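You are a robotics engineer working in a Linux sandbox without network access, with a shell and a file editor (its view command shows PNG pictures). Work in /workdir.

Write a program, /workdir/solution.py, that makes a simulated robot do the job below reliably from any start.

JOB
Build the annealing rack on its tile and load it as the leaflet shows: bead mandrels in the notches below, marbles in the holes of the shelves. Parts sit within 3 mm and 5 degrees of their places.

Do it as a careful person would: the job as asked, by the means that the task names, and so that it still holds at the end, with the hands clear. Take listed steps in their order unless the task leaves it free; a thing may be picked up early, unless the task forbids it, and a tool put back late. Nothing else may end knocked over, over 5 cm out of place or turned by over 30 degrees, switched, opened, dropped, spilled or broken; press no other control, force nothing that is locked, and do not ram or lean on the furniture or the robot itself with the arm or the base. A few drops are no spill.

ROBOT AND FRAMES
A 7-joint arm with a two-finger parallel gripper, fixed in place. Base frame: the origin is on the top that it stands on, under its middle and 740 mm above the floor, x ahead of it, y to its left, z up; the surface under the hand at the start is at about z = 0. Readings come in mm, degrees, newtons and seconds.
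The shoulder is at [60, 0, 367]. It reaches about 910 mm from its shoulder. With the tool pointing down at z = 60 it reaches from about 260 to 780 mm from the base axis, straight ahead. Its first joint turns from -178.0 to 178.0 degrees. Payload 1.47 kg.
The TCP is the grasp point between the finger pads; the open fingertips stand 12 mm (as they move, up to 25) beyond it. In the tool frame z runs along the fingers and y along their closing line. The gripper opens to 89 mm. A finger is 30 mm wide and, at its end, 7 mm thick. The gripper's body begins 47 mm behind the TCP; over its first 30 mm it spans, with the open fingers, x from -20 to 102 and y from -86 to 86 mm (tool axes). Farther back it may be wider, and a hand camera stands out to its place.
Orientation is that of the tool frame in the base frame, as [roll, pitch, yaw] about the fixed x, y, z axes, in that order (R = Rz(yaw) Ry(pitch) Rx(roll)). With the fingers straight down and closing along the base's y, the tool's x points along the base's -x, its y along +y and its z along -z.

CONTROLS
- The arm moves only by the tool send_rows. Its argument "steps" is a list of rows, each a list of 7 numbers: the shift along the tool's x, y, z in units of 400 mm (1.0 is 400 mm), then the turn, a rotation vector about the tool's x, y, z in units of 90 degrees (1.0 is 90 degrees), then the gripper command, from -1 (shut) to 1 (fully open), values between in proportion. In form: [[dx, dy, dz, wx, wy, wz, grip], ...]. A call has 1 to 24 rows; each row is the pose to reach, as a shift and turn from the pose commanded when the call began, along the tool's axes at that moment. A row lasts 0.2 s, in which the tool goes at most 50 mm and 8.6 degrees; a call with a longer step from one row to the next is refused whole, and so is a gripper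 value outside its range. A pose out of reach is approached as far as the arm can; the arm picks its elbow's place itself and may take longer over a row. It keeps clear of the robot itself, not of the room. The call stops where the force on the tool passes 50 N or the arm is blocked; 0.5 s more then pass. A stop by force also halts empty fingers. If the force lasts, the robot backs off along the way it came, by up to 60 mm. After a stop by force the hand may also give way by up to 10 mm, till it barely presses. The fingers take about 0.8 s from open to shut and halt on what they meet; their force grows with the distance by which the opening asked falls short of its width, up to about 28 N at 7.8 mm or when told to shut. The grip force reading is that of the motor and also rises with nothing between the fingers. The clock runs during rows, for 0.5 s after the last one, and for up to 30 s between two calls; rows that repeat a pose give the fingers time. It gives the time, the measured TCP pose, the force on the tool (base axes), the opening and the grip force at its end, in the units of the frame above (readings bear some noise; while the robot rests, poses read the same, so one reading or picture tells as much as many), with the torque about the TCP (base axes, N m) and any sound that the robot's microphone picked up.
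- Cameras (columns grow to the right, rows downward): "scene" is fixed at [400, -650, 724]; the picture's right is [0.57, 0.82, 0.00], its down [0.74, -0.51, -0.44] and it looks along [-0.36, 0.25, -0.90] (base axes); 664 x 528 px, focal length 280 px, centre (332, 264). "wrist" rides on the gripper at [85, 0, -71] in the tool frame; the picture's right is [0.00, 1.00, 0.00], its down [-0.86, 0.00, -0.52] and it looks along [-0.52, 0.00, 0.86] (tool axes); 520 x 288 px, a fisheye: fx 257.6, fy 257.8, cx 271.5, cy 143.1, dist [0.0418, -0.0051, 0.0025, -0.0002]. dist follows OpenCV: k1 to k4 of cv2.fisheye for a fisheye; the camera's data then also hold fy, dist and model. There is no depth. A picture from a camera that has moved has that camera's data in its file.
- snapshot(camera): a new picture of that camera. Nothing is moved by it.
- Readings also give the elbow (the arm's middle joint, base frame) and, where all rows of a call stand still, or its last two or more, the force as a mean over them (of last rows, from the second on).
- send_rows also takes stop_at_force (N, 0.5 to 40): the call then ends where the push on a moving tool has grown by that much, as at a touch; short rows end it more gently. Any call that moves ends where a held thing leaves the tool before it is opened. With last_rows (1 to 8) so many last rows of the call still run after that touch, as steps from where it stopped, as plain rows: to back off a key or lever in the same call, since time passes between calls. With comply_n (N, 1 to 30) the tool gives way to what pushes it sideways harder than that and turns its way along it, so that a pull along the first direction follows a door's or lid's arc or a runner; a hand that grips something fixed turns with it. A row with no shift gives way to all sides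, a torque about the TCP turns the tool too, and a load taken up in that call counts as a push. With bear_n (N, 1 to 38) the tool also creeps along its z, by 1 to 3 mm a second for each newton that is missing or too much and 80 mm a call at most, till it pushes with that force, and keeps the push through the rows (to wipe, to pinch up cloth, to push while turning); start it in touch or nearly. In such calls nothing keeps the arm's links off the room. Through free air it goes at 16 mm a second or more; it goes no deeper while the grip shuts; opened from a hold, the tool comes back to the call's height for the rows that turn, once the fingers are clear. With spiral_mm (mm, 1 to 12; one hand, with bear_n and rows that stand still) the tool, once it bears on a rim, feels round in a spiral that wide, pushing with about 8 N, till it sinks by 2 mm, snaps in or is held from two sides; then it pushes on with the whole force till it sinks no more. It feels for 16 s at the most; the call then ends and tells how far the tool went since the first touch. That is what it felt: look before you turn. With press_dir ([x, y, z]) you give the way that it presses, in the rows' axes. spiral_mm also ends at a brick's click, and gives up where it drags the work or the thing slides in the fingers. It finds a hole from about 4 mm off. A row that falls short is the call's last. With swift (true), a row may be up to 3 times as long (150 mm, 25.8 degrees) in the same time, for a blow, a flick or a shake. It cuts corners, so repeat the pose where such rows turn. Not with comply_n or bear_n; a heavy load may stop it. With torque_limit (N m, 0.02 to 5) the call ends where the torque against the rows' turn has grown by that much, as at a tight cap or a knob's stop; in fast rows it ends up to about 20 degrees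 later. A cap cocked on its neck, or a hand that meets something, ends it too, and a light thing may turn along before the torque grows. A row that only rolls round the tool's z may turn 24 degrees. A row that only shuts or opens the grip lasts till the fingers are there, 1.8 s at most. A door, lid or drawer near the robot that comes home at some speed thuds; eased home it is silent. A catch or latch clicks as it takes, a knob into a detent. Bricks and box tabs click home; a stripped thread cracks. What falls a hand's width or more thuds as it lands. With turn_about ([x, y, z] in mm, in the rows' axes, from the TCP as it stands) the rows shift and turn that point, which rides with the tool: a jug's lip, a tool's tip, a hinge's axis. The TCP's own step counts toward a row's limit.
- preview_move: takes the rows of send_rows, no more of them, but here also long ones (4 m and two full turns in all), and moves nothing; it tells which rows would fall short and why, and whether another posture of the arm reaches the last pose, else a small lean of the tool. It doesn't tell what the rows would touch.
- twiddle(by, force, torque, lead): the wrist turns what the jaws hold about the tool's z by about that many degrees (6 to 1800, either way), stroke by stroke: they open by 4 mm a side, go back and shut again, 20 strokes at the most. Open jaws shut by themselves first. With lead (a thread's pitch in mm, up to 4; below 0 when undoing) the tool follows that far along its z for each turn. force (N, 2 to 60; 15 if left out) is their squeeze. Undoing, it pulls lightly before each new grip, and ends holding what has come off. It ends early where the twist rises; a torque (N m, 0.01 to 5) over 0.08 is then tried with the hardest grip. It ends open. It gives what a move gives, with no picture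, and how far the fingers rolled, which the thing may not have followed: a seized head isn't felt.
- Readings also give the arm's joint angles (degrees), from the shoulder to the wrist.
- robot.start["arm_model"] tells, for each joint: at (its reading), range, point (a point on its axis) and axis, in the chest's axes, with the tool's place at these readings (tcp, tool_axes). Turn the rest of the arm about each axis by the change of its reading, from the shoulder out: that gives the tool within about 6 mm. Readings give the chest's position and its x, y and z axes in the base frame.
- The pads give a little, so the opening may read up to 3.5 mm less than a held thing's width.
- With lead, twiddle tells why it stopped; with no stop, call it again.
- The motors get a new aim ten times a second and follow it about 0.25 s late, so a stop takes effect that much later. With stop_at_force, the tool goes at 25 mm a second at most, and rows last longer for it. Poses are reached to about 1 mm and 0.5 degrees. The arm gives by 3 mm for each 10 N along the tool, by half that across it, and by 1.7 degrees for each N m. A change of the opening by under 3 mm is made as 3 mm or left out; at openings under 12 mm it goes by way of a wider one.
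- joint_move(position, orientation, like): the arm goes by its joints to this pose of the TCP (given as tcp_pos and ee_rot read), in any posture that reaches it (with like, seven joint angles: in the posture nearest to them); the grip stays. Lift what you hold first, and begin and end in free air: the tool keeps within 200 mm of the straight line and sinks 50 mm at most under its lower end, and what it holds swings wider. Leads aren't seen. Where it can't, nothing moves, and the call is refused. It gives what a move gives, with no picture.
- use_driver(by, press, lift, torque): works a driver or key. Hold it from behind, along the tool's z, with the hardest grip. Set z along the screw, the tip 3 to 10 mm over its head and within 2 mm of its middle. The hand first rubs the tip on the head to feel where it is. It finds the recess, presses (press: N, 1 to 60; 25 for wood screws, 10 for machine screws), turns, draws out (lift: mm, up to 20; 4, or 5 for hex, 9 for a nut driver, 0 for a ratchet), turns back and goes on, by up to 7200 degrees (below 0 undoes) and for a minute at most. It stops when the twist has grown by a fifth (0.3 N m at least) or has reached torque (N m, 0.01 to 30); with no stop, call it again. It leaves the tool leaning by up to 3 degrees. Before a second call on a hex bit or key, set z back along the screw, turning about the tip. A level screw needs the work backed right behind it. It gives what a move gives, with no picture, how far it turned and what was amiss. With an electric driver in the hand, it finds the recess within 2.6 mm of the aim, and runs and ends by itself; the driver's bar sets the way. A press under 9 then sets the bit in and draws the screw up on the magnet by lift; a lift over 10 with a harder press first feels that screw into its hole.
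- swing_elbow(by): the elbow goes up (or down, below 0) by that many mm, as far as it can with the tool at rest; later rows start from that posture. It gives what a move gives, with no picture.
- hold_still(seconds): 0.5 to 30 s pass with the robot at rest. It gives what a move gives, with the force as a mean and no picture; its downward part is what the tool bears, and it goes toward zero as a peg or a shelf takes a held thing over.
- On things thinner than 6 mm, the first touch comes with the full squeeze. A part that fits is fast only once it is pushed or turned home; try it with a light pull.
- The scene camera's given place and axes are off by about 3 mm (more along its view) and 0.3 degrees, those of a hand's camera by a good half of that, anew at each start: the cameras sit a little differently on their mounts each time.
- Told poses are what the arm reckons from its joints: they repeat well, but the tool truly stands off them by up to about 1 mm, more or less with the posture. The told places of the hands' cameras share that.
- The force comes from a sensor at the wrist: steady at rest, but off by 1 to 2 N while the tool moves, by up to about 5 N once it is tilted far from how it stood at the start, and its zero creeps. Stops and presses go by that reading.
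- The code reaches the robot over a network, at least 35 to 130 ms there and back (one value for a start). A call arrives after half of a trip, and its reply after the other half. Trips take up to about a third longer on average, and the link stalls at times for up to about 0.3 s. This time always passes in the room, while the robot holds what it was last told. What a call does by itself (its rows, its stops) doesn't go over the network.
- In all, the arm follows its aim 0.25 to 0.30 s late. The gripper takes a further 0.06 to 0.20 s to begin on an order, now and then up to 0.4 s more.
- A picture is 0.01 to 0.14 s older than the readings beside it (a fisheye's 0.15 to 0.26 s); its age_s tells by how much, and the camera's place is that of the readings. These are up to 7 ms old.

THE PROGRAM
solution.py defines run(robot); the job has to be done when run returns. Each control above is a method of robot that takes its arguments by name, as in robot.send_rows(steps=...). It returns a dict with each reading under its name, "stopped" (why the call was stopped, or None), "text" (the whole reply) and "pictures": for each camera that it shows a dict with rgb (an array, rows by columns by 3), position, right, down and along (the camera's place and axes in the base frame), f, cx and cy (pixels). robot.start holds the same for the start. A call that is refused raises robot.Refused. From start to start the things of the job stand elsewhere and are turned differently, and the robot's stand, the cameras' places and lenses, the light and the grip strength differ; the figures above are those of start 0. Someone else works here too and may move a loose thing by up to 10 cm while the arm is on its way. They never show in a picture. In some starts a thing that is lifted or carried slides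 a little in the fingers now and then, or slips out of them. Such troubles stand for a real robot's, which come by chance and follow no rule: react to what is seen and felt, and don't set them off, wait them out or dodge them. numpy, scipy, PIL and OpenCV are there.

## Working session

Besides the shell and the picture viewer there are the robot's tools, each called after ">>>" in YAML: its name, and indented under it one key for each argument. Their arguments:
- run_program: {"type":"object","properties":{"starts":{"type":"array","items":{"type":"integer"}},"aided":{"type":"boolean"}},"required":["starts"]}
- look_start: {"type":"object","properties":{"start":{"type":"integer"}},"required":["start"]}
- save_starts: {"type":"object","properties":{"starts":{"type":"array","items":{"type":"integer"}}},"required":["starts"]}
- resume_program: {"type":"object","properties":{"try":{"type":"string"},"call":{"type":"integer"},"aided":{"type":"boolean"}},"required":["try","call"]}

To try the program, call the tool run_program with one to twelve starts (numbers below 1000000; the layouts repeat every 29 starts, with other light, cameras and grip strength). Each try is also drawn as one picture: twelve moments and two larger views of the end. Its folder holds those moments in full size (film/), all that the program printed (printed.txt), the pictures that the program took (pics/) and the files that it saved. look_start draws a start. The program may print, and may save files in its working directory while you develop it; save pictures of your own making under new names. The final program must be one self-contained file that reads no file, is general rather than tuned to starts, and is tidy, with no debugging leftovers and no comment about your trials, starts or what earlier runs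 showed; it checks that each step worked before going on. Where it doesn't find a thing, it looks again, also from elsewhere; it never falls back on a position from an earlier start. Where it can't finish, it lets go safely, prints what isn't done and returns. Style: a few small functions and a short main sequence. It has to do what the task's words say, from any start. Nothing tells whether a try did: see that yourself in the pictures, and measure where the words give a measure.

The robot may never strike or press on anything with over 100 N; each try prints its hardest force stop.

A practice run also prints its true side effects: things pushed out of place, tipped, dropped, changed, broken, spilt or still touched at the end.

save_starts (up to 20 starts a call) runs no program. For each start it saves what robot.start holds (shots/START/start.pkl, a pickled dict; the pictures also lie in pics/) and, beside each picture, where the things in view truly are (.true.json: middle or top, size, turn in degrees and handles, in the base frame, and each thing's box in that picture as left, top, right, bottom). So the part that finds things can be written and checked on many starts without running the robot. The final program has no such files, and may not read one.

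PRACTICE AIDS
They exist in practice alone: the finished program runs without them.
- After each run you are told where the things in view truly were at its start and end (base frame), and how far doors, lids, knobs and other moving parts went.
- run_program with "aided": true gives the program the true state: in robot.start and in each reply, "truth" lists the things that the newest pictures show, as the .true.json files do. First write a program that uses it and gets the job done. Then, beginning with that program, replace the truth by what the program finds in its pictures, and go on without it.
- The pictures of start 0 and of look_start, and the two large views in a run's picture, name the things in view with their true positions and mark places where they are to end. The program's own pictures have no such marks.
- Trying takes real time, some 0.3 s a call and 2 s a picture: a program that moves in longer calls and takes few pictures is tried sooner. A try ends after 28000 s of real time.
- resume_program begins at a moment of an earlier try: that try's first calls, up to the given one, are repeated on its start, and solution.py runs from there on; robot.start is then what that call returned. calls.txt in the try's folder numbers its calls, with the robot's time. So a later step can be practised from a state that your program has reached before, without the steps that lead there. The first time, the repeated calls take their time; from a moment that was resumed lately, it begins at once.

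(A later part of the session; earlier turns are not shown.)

```bash
cd /workdir && ls && wc -l src/*.py && cat src/a_geom.py src/b_kit.py
```

```text
__pycache__
a.txt
b.txt
base.py
cams4.pkl
col.py
dev.py
ds.py
exp
g.py
g2.py
lf.py
lg.sh
meas.py
mk.sh
mkb.py
pics
pl.py
prof.py
rect.py
resume.txt
run.sh
runs
shots
sm.py
solution.py
src
start0
sv.py
t1.py
t2.py
t_cal.py
t_col.py
t_dbg.py
t_det.py
t_kit.py
t_lf.py
t_lf2.py
t_plan.py
t_show.py
t_w.py
t_why.py
tab.py
v
  184 src/a_geom.py
  210 src/b_kit.py
  305 src/c_vision.py
  194 src/d_arm.py
  177 src/e_bench.py
  141 src/f_plan.py
  160 src/g_job.py
   88 src/z_dev.py
 1459 total
"""Builds the annealing rack on its tile and loads it.

Lengths are in mm and angles in degrees. Poses are 4x4 matrices in the kit's
frame: its origin is on the table under the tile's middle, x runs along the
tile, y toward the leaflet and z up.
"""
import contextlib
import functools
import itertools
from dataclasses import dataclass, field

import cv2
import numpy as np
from scipy import ndimage
from scipy.spatial.transform import Rotation

X, Y, Z = np.eye(3)
inv = np.linalg.inv


# ---------------------------------------------------------------- geometry

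def pose(place=(0, 0, 0), turn=(0, 0, 0)):
    """The pose with this origin and this rotation vector."""
    matrix = np.eye(4)
    matrix[:3, :3] = cv2.Rodrigues(np.radians(np.array(turn, float)))[0]
    matrix[:3, 3] = place
    return matrix


def turn(axis, angle):
    return pose(turn=axis * angle)


def turn_of(matrix):
    return Rotation.from_matrix(matrix[:3, :3]).as_rotvec(degrees=True)


def hand_pose(place, heading, lean=0):
    """Fingers down, the camera toward `heading` and raised by `lean`."""
    return pose(place) @ turn(Z, heading) @ turn(Y, -lean) @ turn(X, 180)


def apply(matrix, points):
    return np.asarray(points) @ matrix[:3, :3].T + matrix[:3, 3]


def unit(vectors):
    return vectors / (np.linalg.norm(vectors, axis=-1, keepdims=True) + 1e-9)


def angle_between(a, b):
    return np.degrees(np.arccos(np.clip(unit(a) @ unit(b), -1, 1)))


def raised(frame, height):
    return pose(Z * height) @ frame


def swung(frame, axis, onto):
    """The frame, turned about its origin by the least turn that takes `axis` onto `onto`."""
    result = frame.copy()
    result[:3, :3] = turn(unit(np.cross(axis, onto)), angle_between(axis, onto))[:3, :3] @ frame[:3, :3]
    return result


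def spread(poses, points):
    """The points as carried by each of many poses: (poses, points, 3)."""
    return points @ poses[:, :3, :3].transpose(0, 2, 1) + poses[:, None, :3, 3]


def grid(*ranges):
    return np.stack(np.meshgrid(*ranges, indexing="ij"), -1).reshape(-1, len(ranges))


class Body:
    """A union of solids, each (frame, half sizes, radius about z, radius all round)."""

    def __init__(self, solids=()):
        self.solids = list(solids)

    def __add__(self, other):
        return Body(self.solids + other.solids)

    def at(self, frame):
        return Body((frame @ solid[0], *solid[1:]) for solid in self.solids)

    def distance(self, points, far=40.0):
        """Signed distance of the points from the body, capped at `far`."""
        flat = np.asarray(points, float).reshape(-1, 3)
        nearest = np.full(len(flat), far)
        low, high = flat.min(0, initial=np.inf) - far, flat.max(0, initial=-np.inf) + far
        for frame, half, corner, ball in self.solids:
            extent = np.abs(frame[:3, :3]) @ half
            if (frame[:3, 3] + extent < low).any() or (frame[:3, 3] - extent > high).any():
                continue
            x, y, z = (np.abs((flat - frame[:3, 3]) @ frame[:3, :3]) - half + ball).T
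            side = outside(x + corner, y + corner) - corner
            nearest = np.minimum(nearest, outside(side, z) - ball)
        return nearest.reshape(np.shape(points)[:-1])

    def skin(self, step):
        """Points on the surface of each solid, about `step` apart."""
        points = [np.zeros((0, 3))]
        for frame, half, corner, ball in self.solids:
            shell = grid(*(np.linspace(-h, h, int(np.ceil(2 * h / step)) + 1) for h in half))
            shell = shell[(np.abs(shell) > half - 1e-6).any(1)]
            if corner:
                shell[:, :2] *= corner / np.maximum(np.linalg.norm(shell[:, :2], axis=1, keepdims=True), corner)
            points.append(apply(frame, unit(shell) * ball if ball else shell))
        return np.vstack(points)


def outside(a, b):
    """Signed distance from the quarter plane where a and b are both negative."""
    return np.sqrt(np.maximum(a, 0) ** 2 + np.maximum(b, 0) ** 2) + np.minimum(np.maximum(a, b), 0)


def box(xs, ys, zs):
    ends = np.array([xs, ys, zs], float)
    return Body([(pose(ends.mean(1)), np.ptp(ends, axis=1) / 2, 0, 0)])


def rod(radius, zs, x=0, y=0):
    return Body([(pose((x, y, np.mean(zs))), np.array([radius, radius, np.ptp(zs) / 2]), radius, 0)])


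def ball(radius):
    return Body([(pose(), np.full(3, float(radius)), 0, radius)])


def union(bodies):
    return sum(bodies, Body())


# An outline is an array of samples, each five vectors: a point, the tangent,
# the normals of the two faces that meet there, and three radii. A sample with
# radii lies on the axis of a round surface and stands for its contour.

def rims(corners, zs, step=8, sharp=True):
    """The edges of a prism. Clockwise corners make it a hole."""
    starts = np.c_[corners, np.zeros(len(corners))]
    sides = np.roll(starts, -1, 0) - starts
    normals = np.cross(unit(sides), Z)
    samples = []
    for start, side, normal, before in zip(starts, sides, normals, np.roll(normals, 1, 0)):
        count = max(1, round(np.linalg.norm(side) / step))
        for share, (z, face) in itertools.product((np.arange(count) + 0.5) / count, zip(zs[::-1], (Z, -Z))):
            samples.append([start + share * side + z * Z, unit(side), normal, face, 0 * X])
        if sharp and len(zs) == 2:
            samples += [[start + z * Z, Z, normal, before, 0 * X] for z in np.linspace(*zs, 5)[1:-1]]
    return np.array(samples)


def oblong(half_x, half_y, x=0, y=0):
    return np.array([(-1, -1), (1, -1), (1, 1), (-1, 1)]) * (half_x, half_y) + (x, y)


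def circle(radius, x=0, y=0, count=16):
    angles = np.arange(count) * 2 * np.pi / count
    return np.c_[np.cos(angles), np.sin(angles)] * radius / np.cos(np.pi / count) + (x, y)


def hole_rims(radius, places, zs):
    return np.vstack([rims(circle(radius, *place)[::-1], zs, sharp=False) for place in places])


def flanks(radius, zs):
    """The two contour lines of a rod along z."""
    return np.array([[z * Z, side * Z, 0 * X, 0 * X, np.full(3, radius)] for z in zs for side in (1, -1)])


def globe(*radii):
    return np.array([[0 * X, unit(way), 0 * X, 0 * X, radii] for way in grid(*[(-1., 0., 1.)] * 3) if way.any()])


def contour(outline, eyes):
    """The outline's points as seen from each eye, and which of them face it."""
    points, tangents, normals, others, radii = outline.transpose(1, 0, 2)
    rays = unit(points - eyes[:, None])
    across = np.cross(tangents, rays)
    facing = np.minimum((rays * normals).sum(-1), (rays * others).sum(-1)) < -0.05
    rounded = (radii[:, 0] > 0) & (np.linalg.norm(across, axis=-1) > 0.2)
    return points + radii * unit(radii * across), facing | rounded


# ---------------------------------------------------------------- the kit

SIDES = (-1, 1)
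MAT_TOP, TILE_TOP = 14, 30
TILE_HOLES = [(x, y) for y in (40, -40) for x in (-91, 91)]
NOTCHES = (-54, -18, 18, 54)

TABLE = box((-600, 600), (-283, 500), (-50, 0))
MAT = box((-310, 310), (-220, 100), (0, MAT_TOP))
TILE = box((-104, 104), (-66, 66), (MAT_TOP, TILE_TOP))
HOLDERS = union(
    body for s in SIDES for body in (
        box((s * 152, s * 180), (-9, 79), (MAT_TOP, 28)),
        box((s * 152, s * 180), (-179, -91), (MAT_TOP, 25)),
        box((s * 203.5, s * 228.5), (-96.5, 56.5), (MAT_TOP, 25)),
        box((s * 258, s * 298), (-120, 40), (MAT_TOP, 26)),
        box((s * 24, s * 32), (-197, -113), (MAT_TOP, 39)),
        box((s * 108, s * 116), (-197, -113), (MAT_TOP, 39)),
        box((s * 104, s * 117), (-12, 12), (MAT_TOP, 24)),
        box((s * 70, s * 94), (-79, 79), (MAT_TOP, 24))))
FIXTURES = TABLE + MAT + TILE + HOLDERS
ROBOT_STAND = (box((-138, 138), (-136, 218), (55, 100)) + rod(110, (0, 55))
               + rod(68, (100, 430), 60) + rod(45, (100, 1200), -110, 170))

TILE_OUTLINE = np.vstack(
    [rims(oblong(104, 66), [TILE_TOP], 6), hole_rims(6.5, TILE_HOLES, [TILE_TOP])]
    + [rims(oblong(70.7, 6.6, 0, s * 40)[::-1], [TILE_TOP], 5) for s in SIDES])
KIT_OUTLINE = np.vstack(
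    [TILE_OUTLINE, rims(oblong(310, 160, 0, -60), [MAT_TOP], 16)]
    + [rims(oblong(14, 44, s * 166, 35), [28]) for s in SIDES]
    + [hole_rims(6.6, [(s * 166, 5), (s * 166, 65)], [28]) for s in SIDES])


@dataclass(eq=False)
class Kind:
    """A kind of thing: its shape and colour, and how it can lie and be held."""
    name: str
    body: Body
    outline: np.ndarray
    core: np.ndarray          # points that show the thing's own colour
    colour: tuple             # ranges of brightness, red, blue and red + blue
    postures: list            # turns in which it is searched for
    symmetries: list = field(default_factory=lambda: [pose()])
    grips: list = field(default_factory=list)
    homes: list = field(default_factory=list)     # its places in the holders
    goals: list = field(default_factory=list)     # its places in the rack
    sink: float = 0                               # how deep it goes into such a place
    stands: list = field(default_factory=list)    # turns in which it can be set down, the handiest first


@dataclass(eq=False)
class Grip:
    hand: np.ndarray          # the hand's pose in the part's frame
    width: float
    cost: float


def tip_reach(gap):
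    """How far the fingertips stand beyond the TCP at this opening."""
    return np.interp(gap, (22, 35, 50, 70, 89), (25.3, 24.7, 22.9, 18.8, 12.4))


def grip(frame, width, lean, depth, cost=0.0):
    """Fingers closing along the frame's y, their tips `depth` past its origin."""
    hand = frame @ hand_pose((0, 0, 0), 0, lean) @ pose((0, 0, depth - tip_reach(width)))
    return Grip(hand, width, cost)


def corner_depth(lean, below):
    """The depth at which a leaning finger's lowest corner is `below` the grip point."""
    return (below - 15 * abs(np.sin(np.radians(lean)))) / np.cos(np.radians(lean))


def spins(axis, step, end=360):
    return [turn(axis, angle) for angle in np.arange(0, end, step)]


def products(*groups):
    return [np.linalg.multi_dot([pose(), *turns]) for turns in itertools.product(*groups)]


def rest_profile():
    corners = [(-70, -18), (70, -18), (70, 18)]
    for x in NOTCHES[::-1]:
        corners += [(x + 7.5, 18), (x + 2.8, 10), (x + 2.8, 7), (x - 2.8, 7), (x - 2.8, 10), (x - 7.5, 18)]
    return np.array(corners + [(-70, 18)])


UPRIGHT = turn(X, 90)         # a rest's y, which points to its notches, turned up
LYING = turn(Y, 90)           # a rod's z turned level
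ROUND = products(spins(Z, 15), spins(X, 180))
LEANS = (0, 15, -15, 30, -30, 45, -45)

REST = Kind(
    "rest",
    box((-70, 70), (-18, 7), (-6, 6)) + union(
        box(xs, (7, 18), (-6, 6)) for xs in ((-70, -61), (-47, -25), (-11, 11), (25, 47), (61, 70))),
    rims(rest_profile(), (-6, 6), 5),
    grid((-64, -36, 0, 36, 64), (0, 13), [0]),
    ((-4, 1), (0.35, 1.2), (-0.6, -0.12), (0.04, 0.8)),
    products(spins(Z, 6), [turn(X, roll) for roll in (0, 45, 90, -45)]) + products(spins(Z, 15), [LYING]),
    spins(Y, 180),
    [grip(pose((x, 9, 0)) @ inv(UPRIGHT), 12, lean, corner_depth(lean, below), abs(x) / 25 + (10 - below) / 3)
     for x in (0, 36, -36) for lean in LEANS for below in (10, 6)]
    + [grip(pose((x, 0, 0)) @ turn(Y, side), 36, lean, corner_depth(lean, 4.5), 1 + abs(x) / 15)
       for x in (0, 30, -30) for side in (0, 180) for lean in LEANS]
    + [grip(pose((x, 0, 0)) @ turn(Y, side), 36, 0, depth, 6 - depth + abs(x) / 15)
       for x in (0, 25, -25, 48, -48) for side in (0, 180) for depth in (2, 0, -2.3)],
    [pose((s * 216, -20, 35)) @ turn(Z, 90) @ UPRIGHT for s in SIDES],
    [pose((0, y, 37)) @ UPRIGHT for y in (40, -40)], 11,
    [products(spins(Z, 45, 180), [UPRIGHT]), products(spins(Z, 30), [LYING]), spins(Z, 45)])

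MANDREL = Kind(
    "mandrel",
    ball(10) + rod(2, (-62, 62)),
    np.vstack([globe(10, 10, 12.6), flanks(2.3, (-22, -19, -16, 16, 19, 22)),
               flanks(2, [s * z for s in SIDES for z in range(28, 62, 5)]),
               rims(circle(2, count=4), (-62, 62), sharp=False), rims(circle(2.3, count=4), (-24, 24), sharp=False)]),
    grid((-4, 4), (-4, 4), (-5, 0, 5)),
    ((-1.2, 1), (-0.8, -0.1), (0.24, 1.5), (0.1, 1)),
    products(spins(Z, 6, 180), [LYING]),
    ROUND,
    [grip(inv(LYING), 20, lean, 8.5) for lean in LEANS],
    [pose((s * 70, y, 33)) @ LYING for s in SIDES for y in (-130, -180)],
    [pose((x, 0, 46)) @ turn(Z, 90) @ LYING for x in NOTCHES], 12,
    [products(spins(Z, 45, 180), [LYING])])

POST = Kind(
    "post",
    rod(11, (-26, 26)) + rod(6, (-36, 36)),
    np.vstack([flanks(11, np.linspace(-23, 23, 10)), flanks(6, (-33, -30, 30, 33)),
               rims(circle(11), (-26, 26), sharp=False), rims(circle(6, count=10), (-36, 36), sharp=False)]),
    np.vstack([grid((-4, 4), (-4, 4), (-20, 0, 20)), [(0, 0, -31), (0, 0, 31)]]),
    ((-0.68, 1), (-0.13, 0.12), (-0.07, 0.2), (0.008, 0.1)),
    [pose()] + products(spins(Z, 12, 180), [LYING]) + products(spins(Z, 20), [turn(Y, 68), turn(Y, 42)]),
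    ROUND,
    [grip(pose((0, 0, 12)), 22, lean, 11) for lean in (0, 15, -15, 30, -30)]
    + [grip(pose((0, 0, z)), 22, s * lean, corner_depth(90 - lean, 9), 1 + abs(z - 6) / 10)
       for z in (6, -2, 14, 22, 30) for s in SIDES for lean in (45, 55, 35, 65, 75, 90)]
    + [grip(UPRIGHT @ pose((x, 0, 0)), 72, lean, corner_depth(lean, 8), 3 + abs(x) / 4)
       for x in (0, 9, -9) for lean in LEANS],
    [pose((s * 166, y, 54)) for s in SIDES for y in (5, 65)],
    [pose((x, y, 56)) for x, y in TILE_HOLES], 10,
    [[pose()], products(spins(Z, 45, 180), [LYING])])

SHELF = Kind(
    "shelf",
    box((-103, 103), (-25, 25), (-6, 6)),
    np.vstack([rims(oblong(103, 25), (-6, 6)), hole_rims(6.6, [(-91, 0), (91, 0)], (-6, 6)),
               hole_rims(7.3, [(-36, 0), (36, 0)], (-6, 6))]),
    grid(np.linspace(-95, 95, 5), (-17, 17), [4]),
    ((-0.6, 1), (-0.04, 0.1), (-0.1, 0.045), (-0.045, 0.03)),
    spins(Z, 4, 180),
    products(spins(Z, 180), spins(X, 180)),
    [grip(pose((x, 0, 0), X * s * roll), 50, lean, corner_depth(lean, below), abs(x) / 10 + roll / 2 + cost)
     for x in (0, 25, -25) for lean in LEANS[:5] for s in SIDES
     for roll, below, cost in ((0, 13, 0), (0, 4, 3), (8, 11, 0), (13.5, 8, 0), (17, 6.5, 2)) if roll or s > 0],
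    [pose((s * 278, -40, 32)) @ turn(Z, 90) for s in SIDES],
    [pose((0, y, 88)) for y in (40, -40)], 10,
    [spins(Z, 90, 180)])

MARBLE = Kind(
    "marble",
    ball(14),
    globe(14, 14, 14),
    grid((-6, 6), (-6, 6), (-6, 6)),
    ((-1.2, 1), (-1.5, -0.15), (-0.35, 0.1), (-2, -0.14)),
    [pose()],
    products(spins(Z, 15), [turn(Y, lean) for lean in LEANS]),
    [grip(pose(), 28, 0, depth, 8 - depth) for depth in (8, 5)],
    [pose((s * 166, y, 37)) for s in SIDES for y in (-105, -165)],
    [pose((s * 36, y, 105.3)) for y in (40, -40) for s in SIDES], 2)

LEAFLET = Kind(
    "leaflet",
    box((-211, 211), (-8, 298), (-150, 0)),
    rims(oblong(210, 148.5, 0, 148.5), [0], 10),
    np.vstack([grid(np.linspace(-204, 204, 15), [4], [0]), grid((-206, 206), (20, 50, 80), [0])]),
    ((-0.4, 1), (-0.04, 0.06), (-0.02, 0.1), (0.02, 0.11)),
    [turn(Z, yaw) @ turn(X, 60) for yaw in range(-30, 31, 2)])

PARTS = (REST, MANDREL, POST, SHELF, MARBLE)


def hand_body(gap):
    """The fingers and the rest of the hand at this opening, in the tool's frame."""
    inner, tip = gap / 2, tip_reach(gap)
    fingers = union(
        body for s in SIDES for body in (
            box((-15, 15), (s * inner, s * (inner + 7)), (tip - 7, tip)),
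            box((-15, 15), (s * inner, s * (inner + 10)), (tip - 16, tip - 7)),
            box((-15, 15), (s * inner, s * (inner + 13)), (tip - 42, tip - 16))))
    links = union(
        body for s in SIDES for body in (
            box((-17, 17), (s * inner, s * (inner + 22)), (tip - 56, tip - 40)),
            box((-17, 17), (s * inner, s * (inner + 37)), (tip - 70, tip - 54)),
            box((-17, 17), (s * inner, s * (55 + 0.36 * gap)), (tip - 95, tip - 66))))
    housing = (box((-22, 22), (-54, 54), (-80, -47)) + box((-38, 38), (-52, 52), (-150, -80))
               + box((-62, -38), (-18, 18), (-128, -85)) + rod(44, (-260, -150))
               + box((38, 95), (-7, 7), (-140, -95))
               + box((-15, 15), (-15, 15), (-30, 1)).at(pose((85, 0, -71)) @ turn(Y, -31)))
    return fingers, links + housing


@functools.cache
def hand_skin(gap):
    fingers, rest = hand_body(gap)
    return fingers.skin(5), rest.skin(12)
```

```bash
cd /workdir && cat src/d_arm.py src/f_plan.py
```

```text
# ---------------------------------------------------------------- the arm

OPEN = 89
JOINT_EASE = np.array([1, 1, 0.16, 1, 1, 1, 1])
WRISTS = ((0, 50), (70, 40), (-70, 40), (0, -30), (140, -10), (-140, -10))


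class Trouble(Exception):
    """A step that did not work."""


class NoWay(Trouble):
    """A pose that the arm cannot get to."""


def reading_pose(reading):
    matrix = pose(reading["tcp_pos"])
    matrix[:3, :3] = Rotation.from_euler("xyz", reading["ee_rot"], degrees=True).as_matrix()
    return matrix


class Kinematics:
    """The arm's joints, from the model that the robot gives (base frame)."""

    def __init__(self, start):
        model = start["arm_model"]
        chest = np.eye(4)
        chest[:3, :3] = np.transpose(start["chest axes"])
        chest[:3, 3] = start["chest position"]
        self.at = np.array(model["at"])
        self.low, self.high = np.transpose(model["range"]) + [[8], [-8]]
        self.low[3], self.high[3] = 27, 172       # the elbow neither stretched nor folded
        self.points = apply(chest, model["point"])
        self.axes = unit(np.array(model["axis"]) @ chest[:3, :3].T)
        self.tool = reading_pose(start)

    def forward(self, joints):
        """The tool's pose, and a point on and the direction of each axis."""
        chain, points, axes = np.eye(4), [], []
        for point, axis, angle in zip(self.points, self.axes, joints - self.at):
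            points.append(apply(chain, point))
            axes.append(chain[:3, :3] @ axis)
            link = turn(axis, angle)
            link[:3, 3] = point - link[:3, :3] @ point
            chain = chain @ link
        return chain @ self.tool, np.array(points), np.array(axes)

    def solve(self, target, joints):
        """The joints nearest to the given ones that reach the target, or None."""
        joints = np.clip(joints, self.low, self.high)
        for _ in range(30):
            tool, points, axes = self.forward(joints)
            miss = np.r_[target[:3, 3] - tool[:3, 3], 4 * turn_of(target @ inv(tool))]
            if np.linalg.norm(miss) < 0.5:
                return joints
            rates = np.vstack([np.cross(axes, tool[:3, 3] - points).T * np.pi / 180, axes.T * 4])
            ease = JOINT_EASE
            for _ in range(2):
                step = ease * (rates.T @ np.linalg.solve(rates * ease @ rates.T + 0.02 * np.eye(6), miss))
                ease = ease * np.where(step > 0, joints < self.high, joints > self.low)
            joints = np.clip(joints + step * min(1, 20 / np.abs(step).max()), self.low, self.high)
        return None

    def postures(self, target):
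        """Elbow-up postures that reach the target, the plainest first."""
        wrist = apply(target, (0, 0, -247)) - self.points[0]
        heading = np.degrees(np.arctan2(wrist[1], wrist[0]))
        side = target[:3, 0] + target[:3, 2] * target[2, 0]
        roll = heading - np.degrees(np.arctan2(side[1], side[0]))
        for twist, bend in WRISTS if np.linalg.norm(wrist) < 735 else ():
            joints = self.solve(target, [heading, 15, 0, 115, twist, bend, (roll - twist + 180) % 360 - 180])
            if joints is not None:
                yield joints


class Arm:
    """The robot, moved and read in the kit's frame."""

    def __init__(self, robot):
        self.robot, self.reading = robot, robot.start
        self.kinematics = Kinematics(robot.start)
        self.aim, self.opening = reading_pose(robot.start), OPEN
        self.kit, self.mount, self.white = pose(), pose(), np.zeros(3)

    @property
    def hand(self):
        return inv(self.kit) @ reading_pose(self.reading)

    @property
    def gap(self):
        return self.reading["finger_gap"]

    @property
    def force(self):
        return self.reading["force"] @ self.kit[:3, :3]

    def row(self, shift=0 * X, twist=0 * X):
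        return [*map(float, shift / 400), *map(float, twist / 90), 2 * float(self.opening) / OPEN - 1]

    def jaws(self, opening):
        self.opening = min(opening, OPEN)
        self.reading = self.robot.send_rows(steps=[self.row()])

    def move(self, target, step=35, **options):
        """Goes straight to the target; tells whether nothing stopped it."""
        change = inv(self.aim) @ self.kit @ target
        shift, twist = change[:3, 3], turn_of(change)
        count = int(np.clip(np.ceil(max(np.linalg.norm(shift) / step, np.linalg.norm(twist) / 6)), 1, 24))
        rows = [self.row(shift * k / count, twist * k / count) for k in range(1, count + 1)]
        self.reading = self.robot.send_rows(steps=rows, **options)
        share = 1.0
        if self.reading["stopped"]:
            share = np.clip(apply(inv(self.aim), self.reading["tcp_pos"]) @ shift / (shift @ shift + 1e-6), 0, 1)
        self.aim = self.aim @ pose(shift * share, twist * share)
        if "the measured one" in self.reading["text"]:
            self.aim = reading_pose(self.reading)
        return not self.reading["stopped"]

    def posture(self, hands, world):
        """The joints at the last of these poses, if one posture passes through all, else None."""
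        for joints in self.kinematics.postures(self.kit @ hands[0]):
            for hand in hands:
                before, joints = joints, self.kinematics.solve(self.kit @ hand, joints)
                if joints is None or np.abs(joints - before).max() > 70:
                    break
                if world.distance(self.forearm(joints), 99).min() < 65:
                    break
            else:
                return joints
        return None

    def forearm(self, joints):
        points = apply(inv(self.kit), self.kinematics.forward(joints)[1])
        return np.linspace(points[3], points[5], 8)

    def clear_way(self, first, last, load, world):
        """Whether hand, load and forearm keep well off the world from one posture to another."""
        postures = np.linspace(first, last, 6 + int(np.abs(last - first).max() / 4))
        hands = inv(self.kit) @ np.array([self.kinematics.forward(joints)[0] for joints in postures])
        points = spread(hands, np.vstack([sum(hand_body(self.gap), load).skin(16)]))
        places = hands[:, :3, 3]
        strays = places - np.linspace(places[0], places[-1], len(places))
        return (points[..., 2].min() > 95 and places[:, 2].min() > places[[0, -1], 2].min() - 40
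                and np.linalg.norm(strays, axis=1).max() < 180 and world.distance(points).min() > 22
                and world.distance([self.forearm(joints) for joints in postures], 99).min() > 65)

    def route(self, target, onward, load, world):
        """The lowest pair of poses over the hand and the target with a clear way between, or None."""
        for lift in (0, 20, 40, 65, 90, 120, 160, 220, 300):
            level = min(self.hand[2, 3], target[2, 3]) + lift
            start, end = (raised(hand, max(0, level - hand[2, 3])) for hand in (self.hand, target))
            first = self.kinematics.solve(self.kit @ start, self.reading["joint angles"])
            last = self.posture([*onward, target, end], world)
            if first is not None and last is not None and self.clear_way(first, last, load, world):
                return start, end, last
        return None

    def travel(self, target, world, load=Body(), onward=(), detour=True):
        """Goes up, across and down to the target, in a posture that leads on to the `onward` poses."""
        route = self.route(target, onward, load, world)
        if route is None and detour:
            heading = np.degrees(np.arctan2(*-inv(self.kit)[1::-1, 3]))
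            self.travel(hand_pose((0, -60, 260), heading), world, load, detour=False)
            route = self.route(target, onward, load, world)
        if route is None:
            raise NoWay("there is no clear way")
        start, end, joints = route
        if start[2, 3] > self.hand[2, 3] + 1 and not self.move(start):
            raise Trouble("stopped on the way up")
        aim = self.kit @ end
        angles = Rotation.from_matrix(aim[:3, :3]).as_euler("xyz", degrees=True)
        try:
            self.reading = self.robot.joint_move(
                position=aim[:3, 3].tolist(), orientation=angles.tolist(), like=joints.tolist())
        except self.robot.Refused as refusal:
            raise NoWay(str(refusal)) from refusal
        self.aim = reading_pose(self.reading) if self.reading["stopped"] else aim
        if self.reading["stopped"]:
            raise Trouble("stopped on the way")
        if end[2, 3] > target[2, 3] + 1 and not self.move(target, 15, stop_at_force=8):
            raise Trouble("stopped on the way down")

    def shoot(self, camera="wrist"):
        """A picture at rest, with the hand's pose in the base frame and its opening."""
        self.reading = self.robot.hold_still(seconds=0.5)
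        picture = self.robot.snapshot(camera=camera)["pictures"][camera]
        return picture, reading_pose(self.reading), self.gap

    def view(self, shot):
        picture, hand, gap = shot
        camera = inv(self.kit) @ camera_pose(picture) @ self.mount
        return View(picture, camera, sum(hand_body(gap), Body()).at(inv(self.kit) @ hand), self.white)


# ---------------------------------------------------------------- planning

HOVER = 55                    # from here the hand looks at a part before taking it
SNUG = 6                      # the least by which the jaws open wider than a part


@dataclass(eq=False)
class Move:
    """How a part gets from one pose to another."""
    part: Part
    grip: Grip
    source: np.ndarray
    target: np.ndarray
    cost: float
    held: np.ndarray = None   # the part's pose in the hand, once it is lifted


def backed(hand, distance):
    """The hand drawn back as nearly upward as it can go between its fingers."""
    across = hand[:3, 1]
    return pose(unit(Z - across * across[2]) * distance) @ hand


def clearances(hand, gap, others):
    """How far the fingers, and the rest of the hand, keep from other things on their way in."""
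    hands = np.array([backed(hand, distance) for distance in (0, 12, 30)])
    return [others.distance(spread(hands, points), far).min() for points, far in zip(hand_skin(gap), (10, 20))]


def crowding(hand, width, others):
    fingers, rest = clearances(hand, min(width + SNUG, OPEN), others)
    if fingers < 0.6 or rest < 4:
        return np.inf
    return 7 / (fingers + 0.5) - 0.6 + 30 / rest - 1.5


def opening_for(hand, width, others):
    """The widest fair opening for which the fingers have room."""
    narrow = clearances(hand, min(width + SNUG, OPEN), others)[0]
    for margin in (18, 14, 10):
        fingers, rest = clearances(hand, min(width + margin, OPEN), others)
        if fingers > min(narrow - 0.7, margin / 3) and rest > 4:
            return width + margin
    return width + SNUG


def awkwardness(arm, hands):
    """The cost of leaning the hand, of tipping its jaws and of winding the wrist."""
    lean = np.degrees(np.arccos(np.clip(-hands[:, 2, 2], -1, 1)))
    outward = unit((hands[:, :3, 3] - inv(arm.kit)[:3, 3]) * (1, 1, 0))
    winding = 1 - (unit(hands[:, :3, 0] * (1, 1, 0)) * outward).sum(1)
    return np.where(lean > 66, np.inf, (lean / 18) ** 2 + 8 * hands[:, 2, 1] ** 2 + 0.3 * winding ** 2)


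def best_stance(bench, frames, grip, others, limit):
    """Of these poses of a part, the one that the hand holds most easily, and its cost if under the limit."""
    hands, best = frames @ grip.hand, None
    costs = awkwardness(bench.arm, hands)
    for failed in bench.failed:
        costs += 4 * (np.abs((hands - failed) * (40, 40, 40, 1)).max((1, 2)) < 8)
    for i in np.argsort(costs):
        if costs[i] > limit - 0.2:
            break
        cost = costs[i] + crowding(hands[i], grip.width, others)
        if cost < limit and bench.arm.posture([backed(hands[i], d) for d in (0, 40, 80)], others) is not None:
            best, limit = frames[i], cost
    return best, limit


def in_the_way(kind, frame, body):
    """Whether the body lies over a part in this pose."""
    return body.distance(spread(np.array([raised(frame, h) for h in (8, 20, 40)]), kind.body.skin(6))).min() < -0.5


def plan(bench, part, targets, steepest, ignored=None):
    """The easiest move of the part to one of the targets, or None."""
    kind, others = part.kind, bench.world(part, ignored)
    loose = union(other.body for other in bench.parts if other not in (part, ignored) and not other.placed)
    targets = [target for target in targets if not in_the_way(kind, target, loose)]
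    if not targets or in_the_way(kind, part.pose, union(other.body for other in bench.parts if other not in (part, ignored))):
        return None
    sources = part.pose @ np.array(kind.symmetries)
    targets = np.array([target @ symmetry for target in targets for symmetry in kind.symmetries])
    best, limit = None, 40
    for grip in sorted(kind.grips, key=lambda grip: grip.cost):
        usable = targets[(targets @ grip.hand)[:, 2, 2] < -np.cos(np.radians(steepest))]
        least = grip.cost + awkwardness(bench.arm, usable @ grip.hand).min(initial=np.inf)
        source, taking = best_stance(bench, sources, grip, others, limit - least) if least < limit else (None, 0)
        if source is not None:
            target, putting = best_stance(bench, usable, grip, others, limit - grip.cost - taking)
            if target is not None:
                limit = grip.cost + taking + putting
                best = Move(part, grip, source, target, limit)
    return best


def free_places(bench, part, stands):
    """A few roomy places on the mat or beside it, well within reach, for setting the part down."""
    skin, base = part.kind.body.skin(8), inv(bench.arm.kit)[:3, 3]
    frames = np.array([pose((x, y, MAT_TOP * (abs(x) < 310) - apply(stand, skin)[:, 2].min())) @ stand
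                       for x, y in grid(np.arange(-440, 441, 20), np.arange(-170, 71, 20)) for stand in stands])
    points = spread(frames, skin)
    others = TILE + HOLDERS + bench.walls + union(other.body for other in bench.parts)
    rim = np.abs(box((-310, 310), (-220, 100), (-99, 999)).distance(points, 99)).min(1)
    room = np.minimum(others.distance(points).min(1), rim * 0.7)
    ease = 1 - np.abs(np.linalg.norm(frames[:, :3, 3] - base, axis=1) - 450) / 400
    return distinct(frames, np.where(room > 10, room * ease, 0), 5, 60)


def set_aside(bench, part, ignored=None):
    """A move that sets the part down on a free place, as handily turned as can be."""
    for stands in part.kind.stands:
        move = plan(bench, part, free_places(bench, part, stands), 66, ignored)
        if move:
            return move
    return None


def next_move(bench, kind, goal):
    """The move that fills the goal, else one that makes this possible."""
    loose = [part for part in bench.parts if part.pose is not None and not part.placed]
    spares = [part for part in loose if part.kind is kind]
    if not spares:
        raise Trouble(f"no {kind.name} is in sight")
    moves = [move for part in spares if (move := plan(bench, part, [goal], 32))]
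    if moves:
        return min(moves, key=lambda move: move.cost)
    for part in spares:
        nearness = {other: min(other.body.distance([part.pose[:3, 3], goal[:3, 3]], 150)) for other in loose}
        for other in sorted(loose, key=nearness.get)[:5]:
            if other is not part and plan(bench, part, [goal], 32, other) and (move := set_aside(bench, other)):
                return move
        if move := set_aside(bench, part):
            return move
    for part, other in itertools.product(spares, loose):
        if other is not part and other.body.distance(part.pose[:3, 3], 150) < 110:
            if set_aside(bench, part, other) and (move := set_aside(bench, other)):
                return move
    raise Trouble(f"no {kind.name} can be taken")
```

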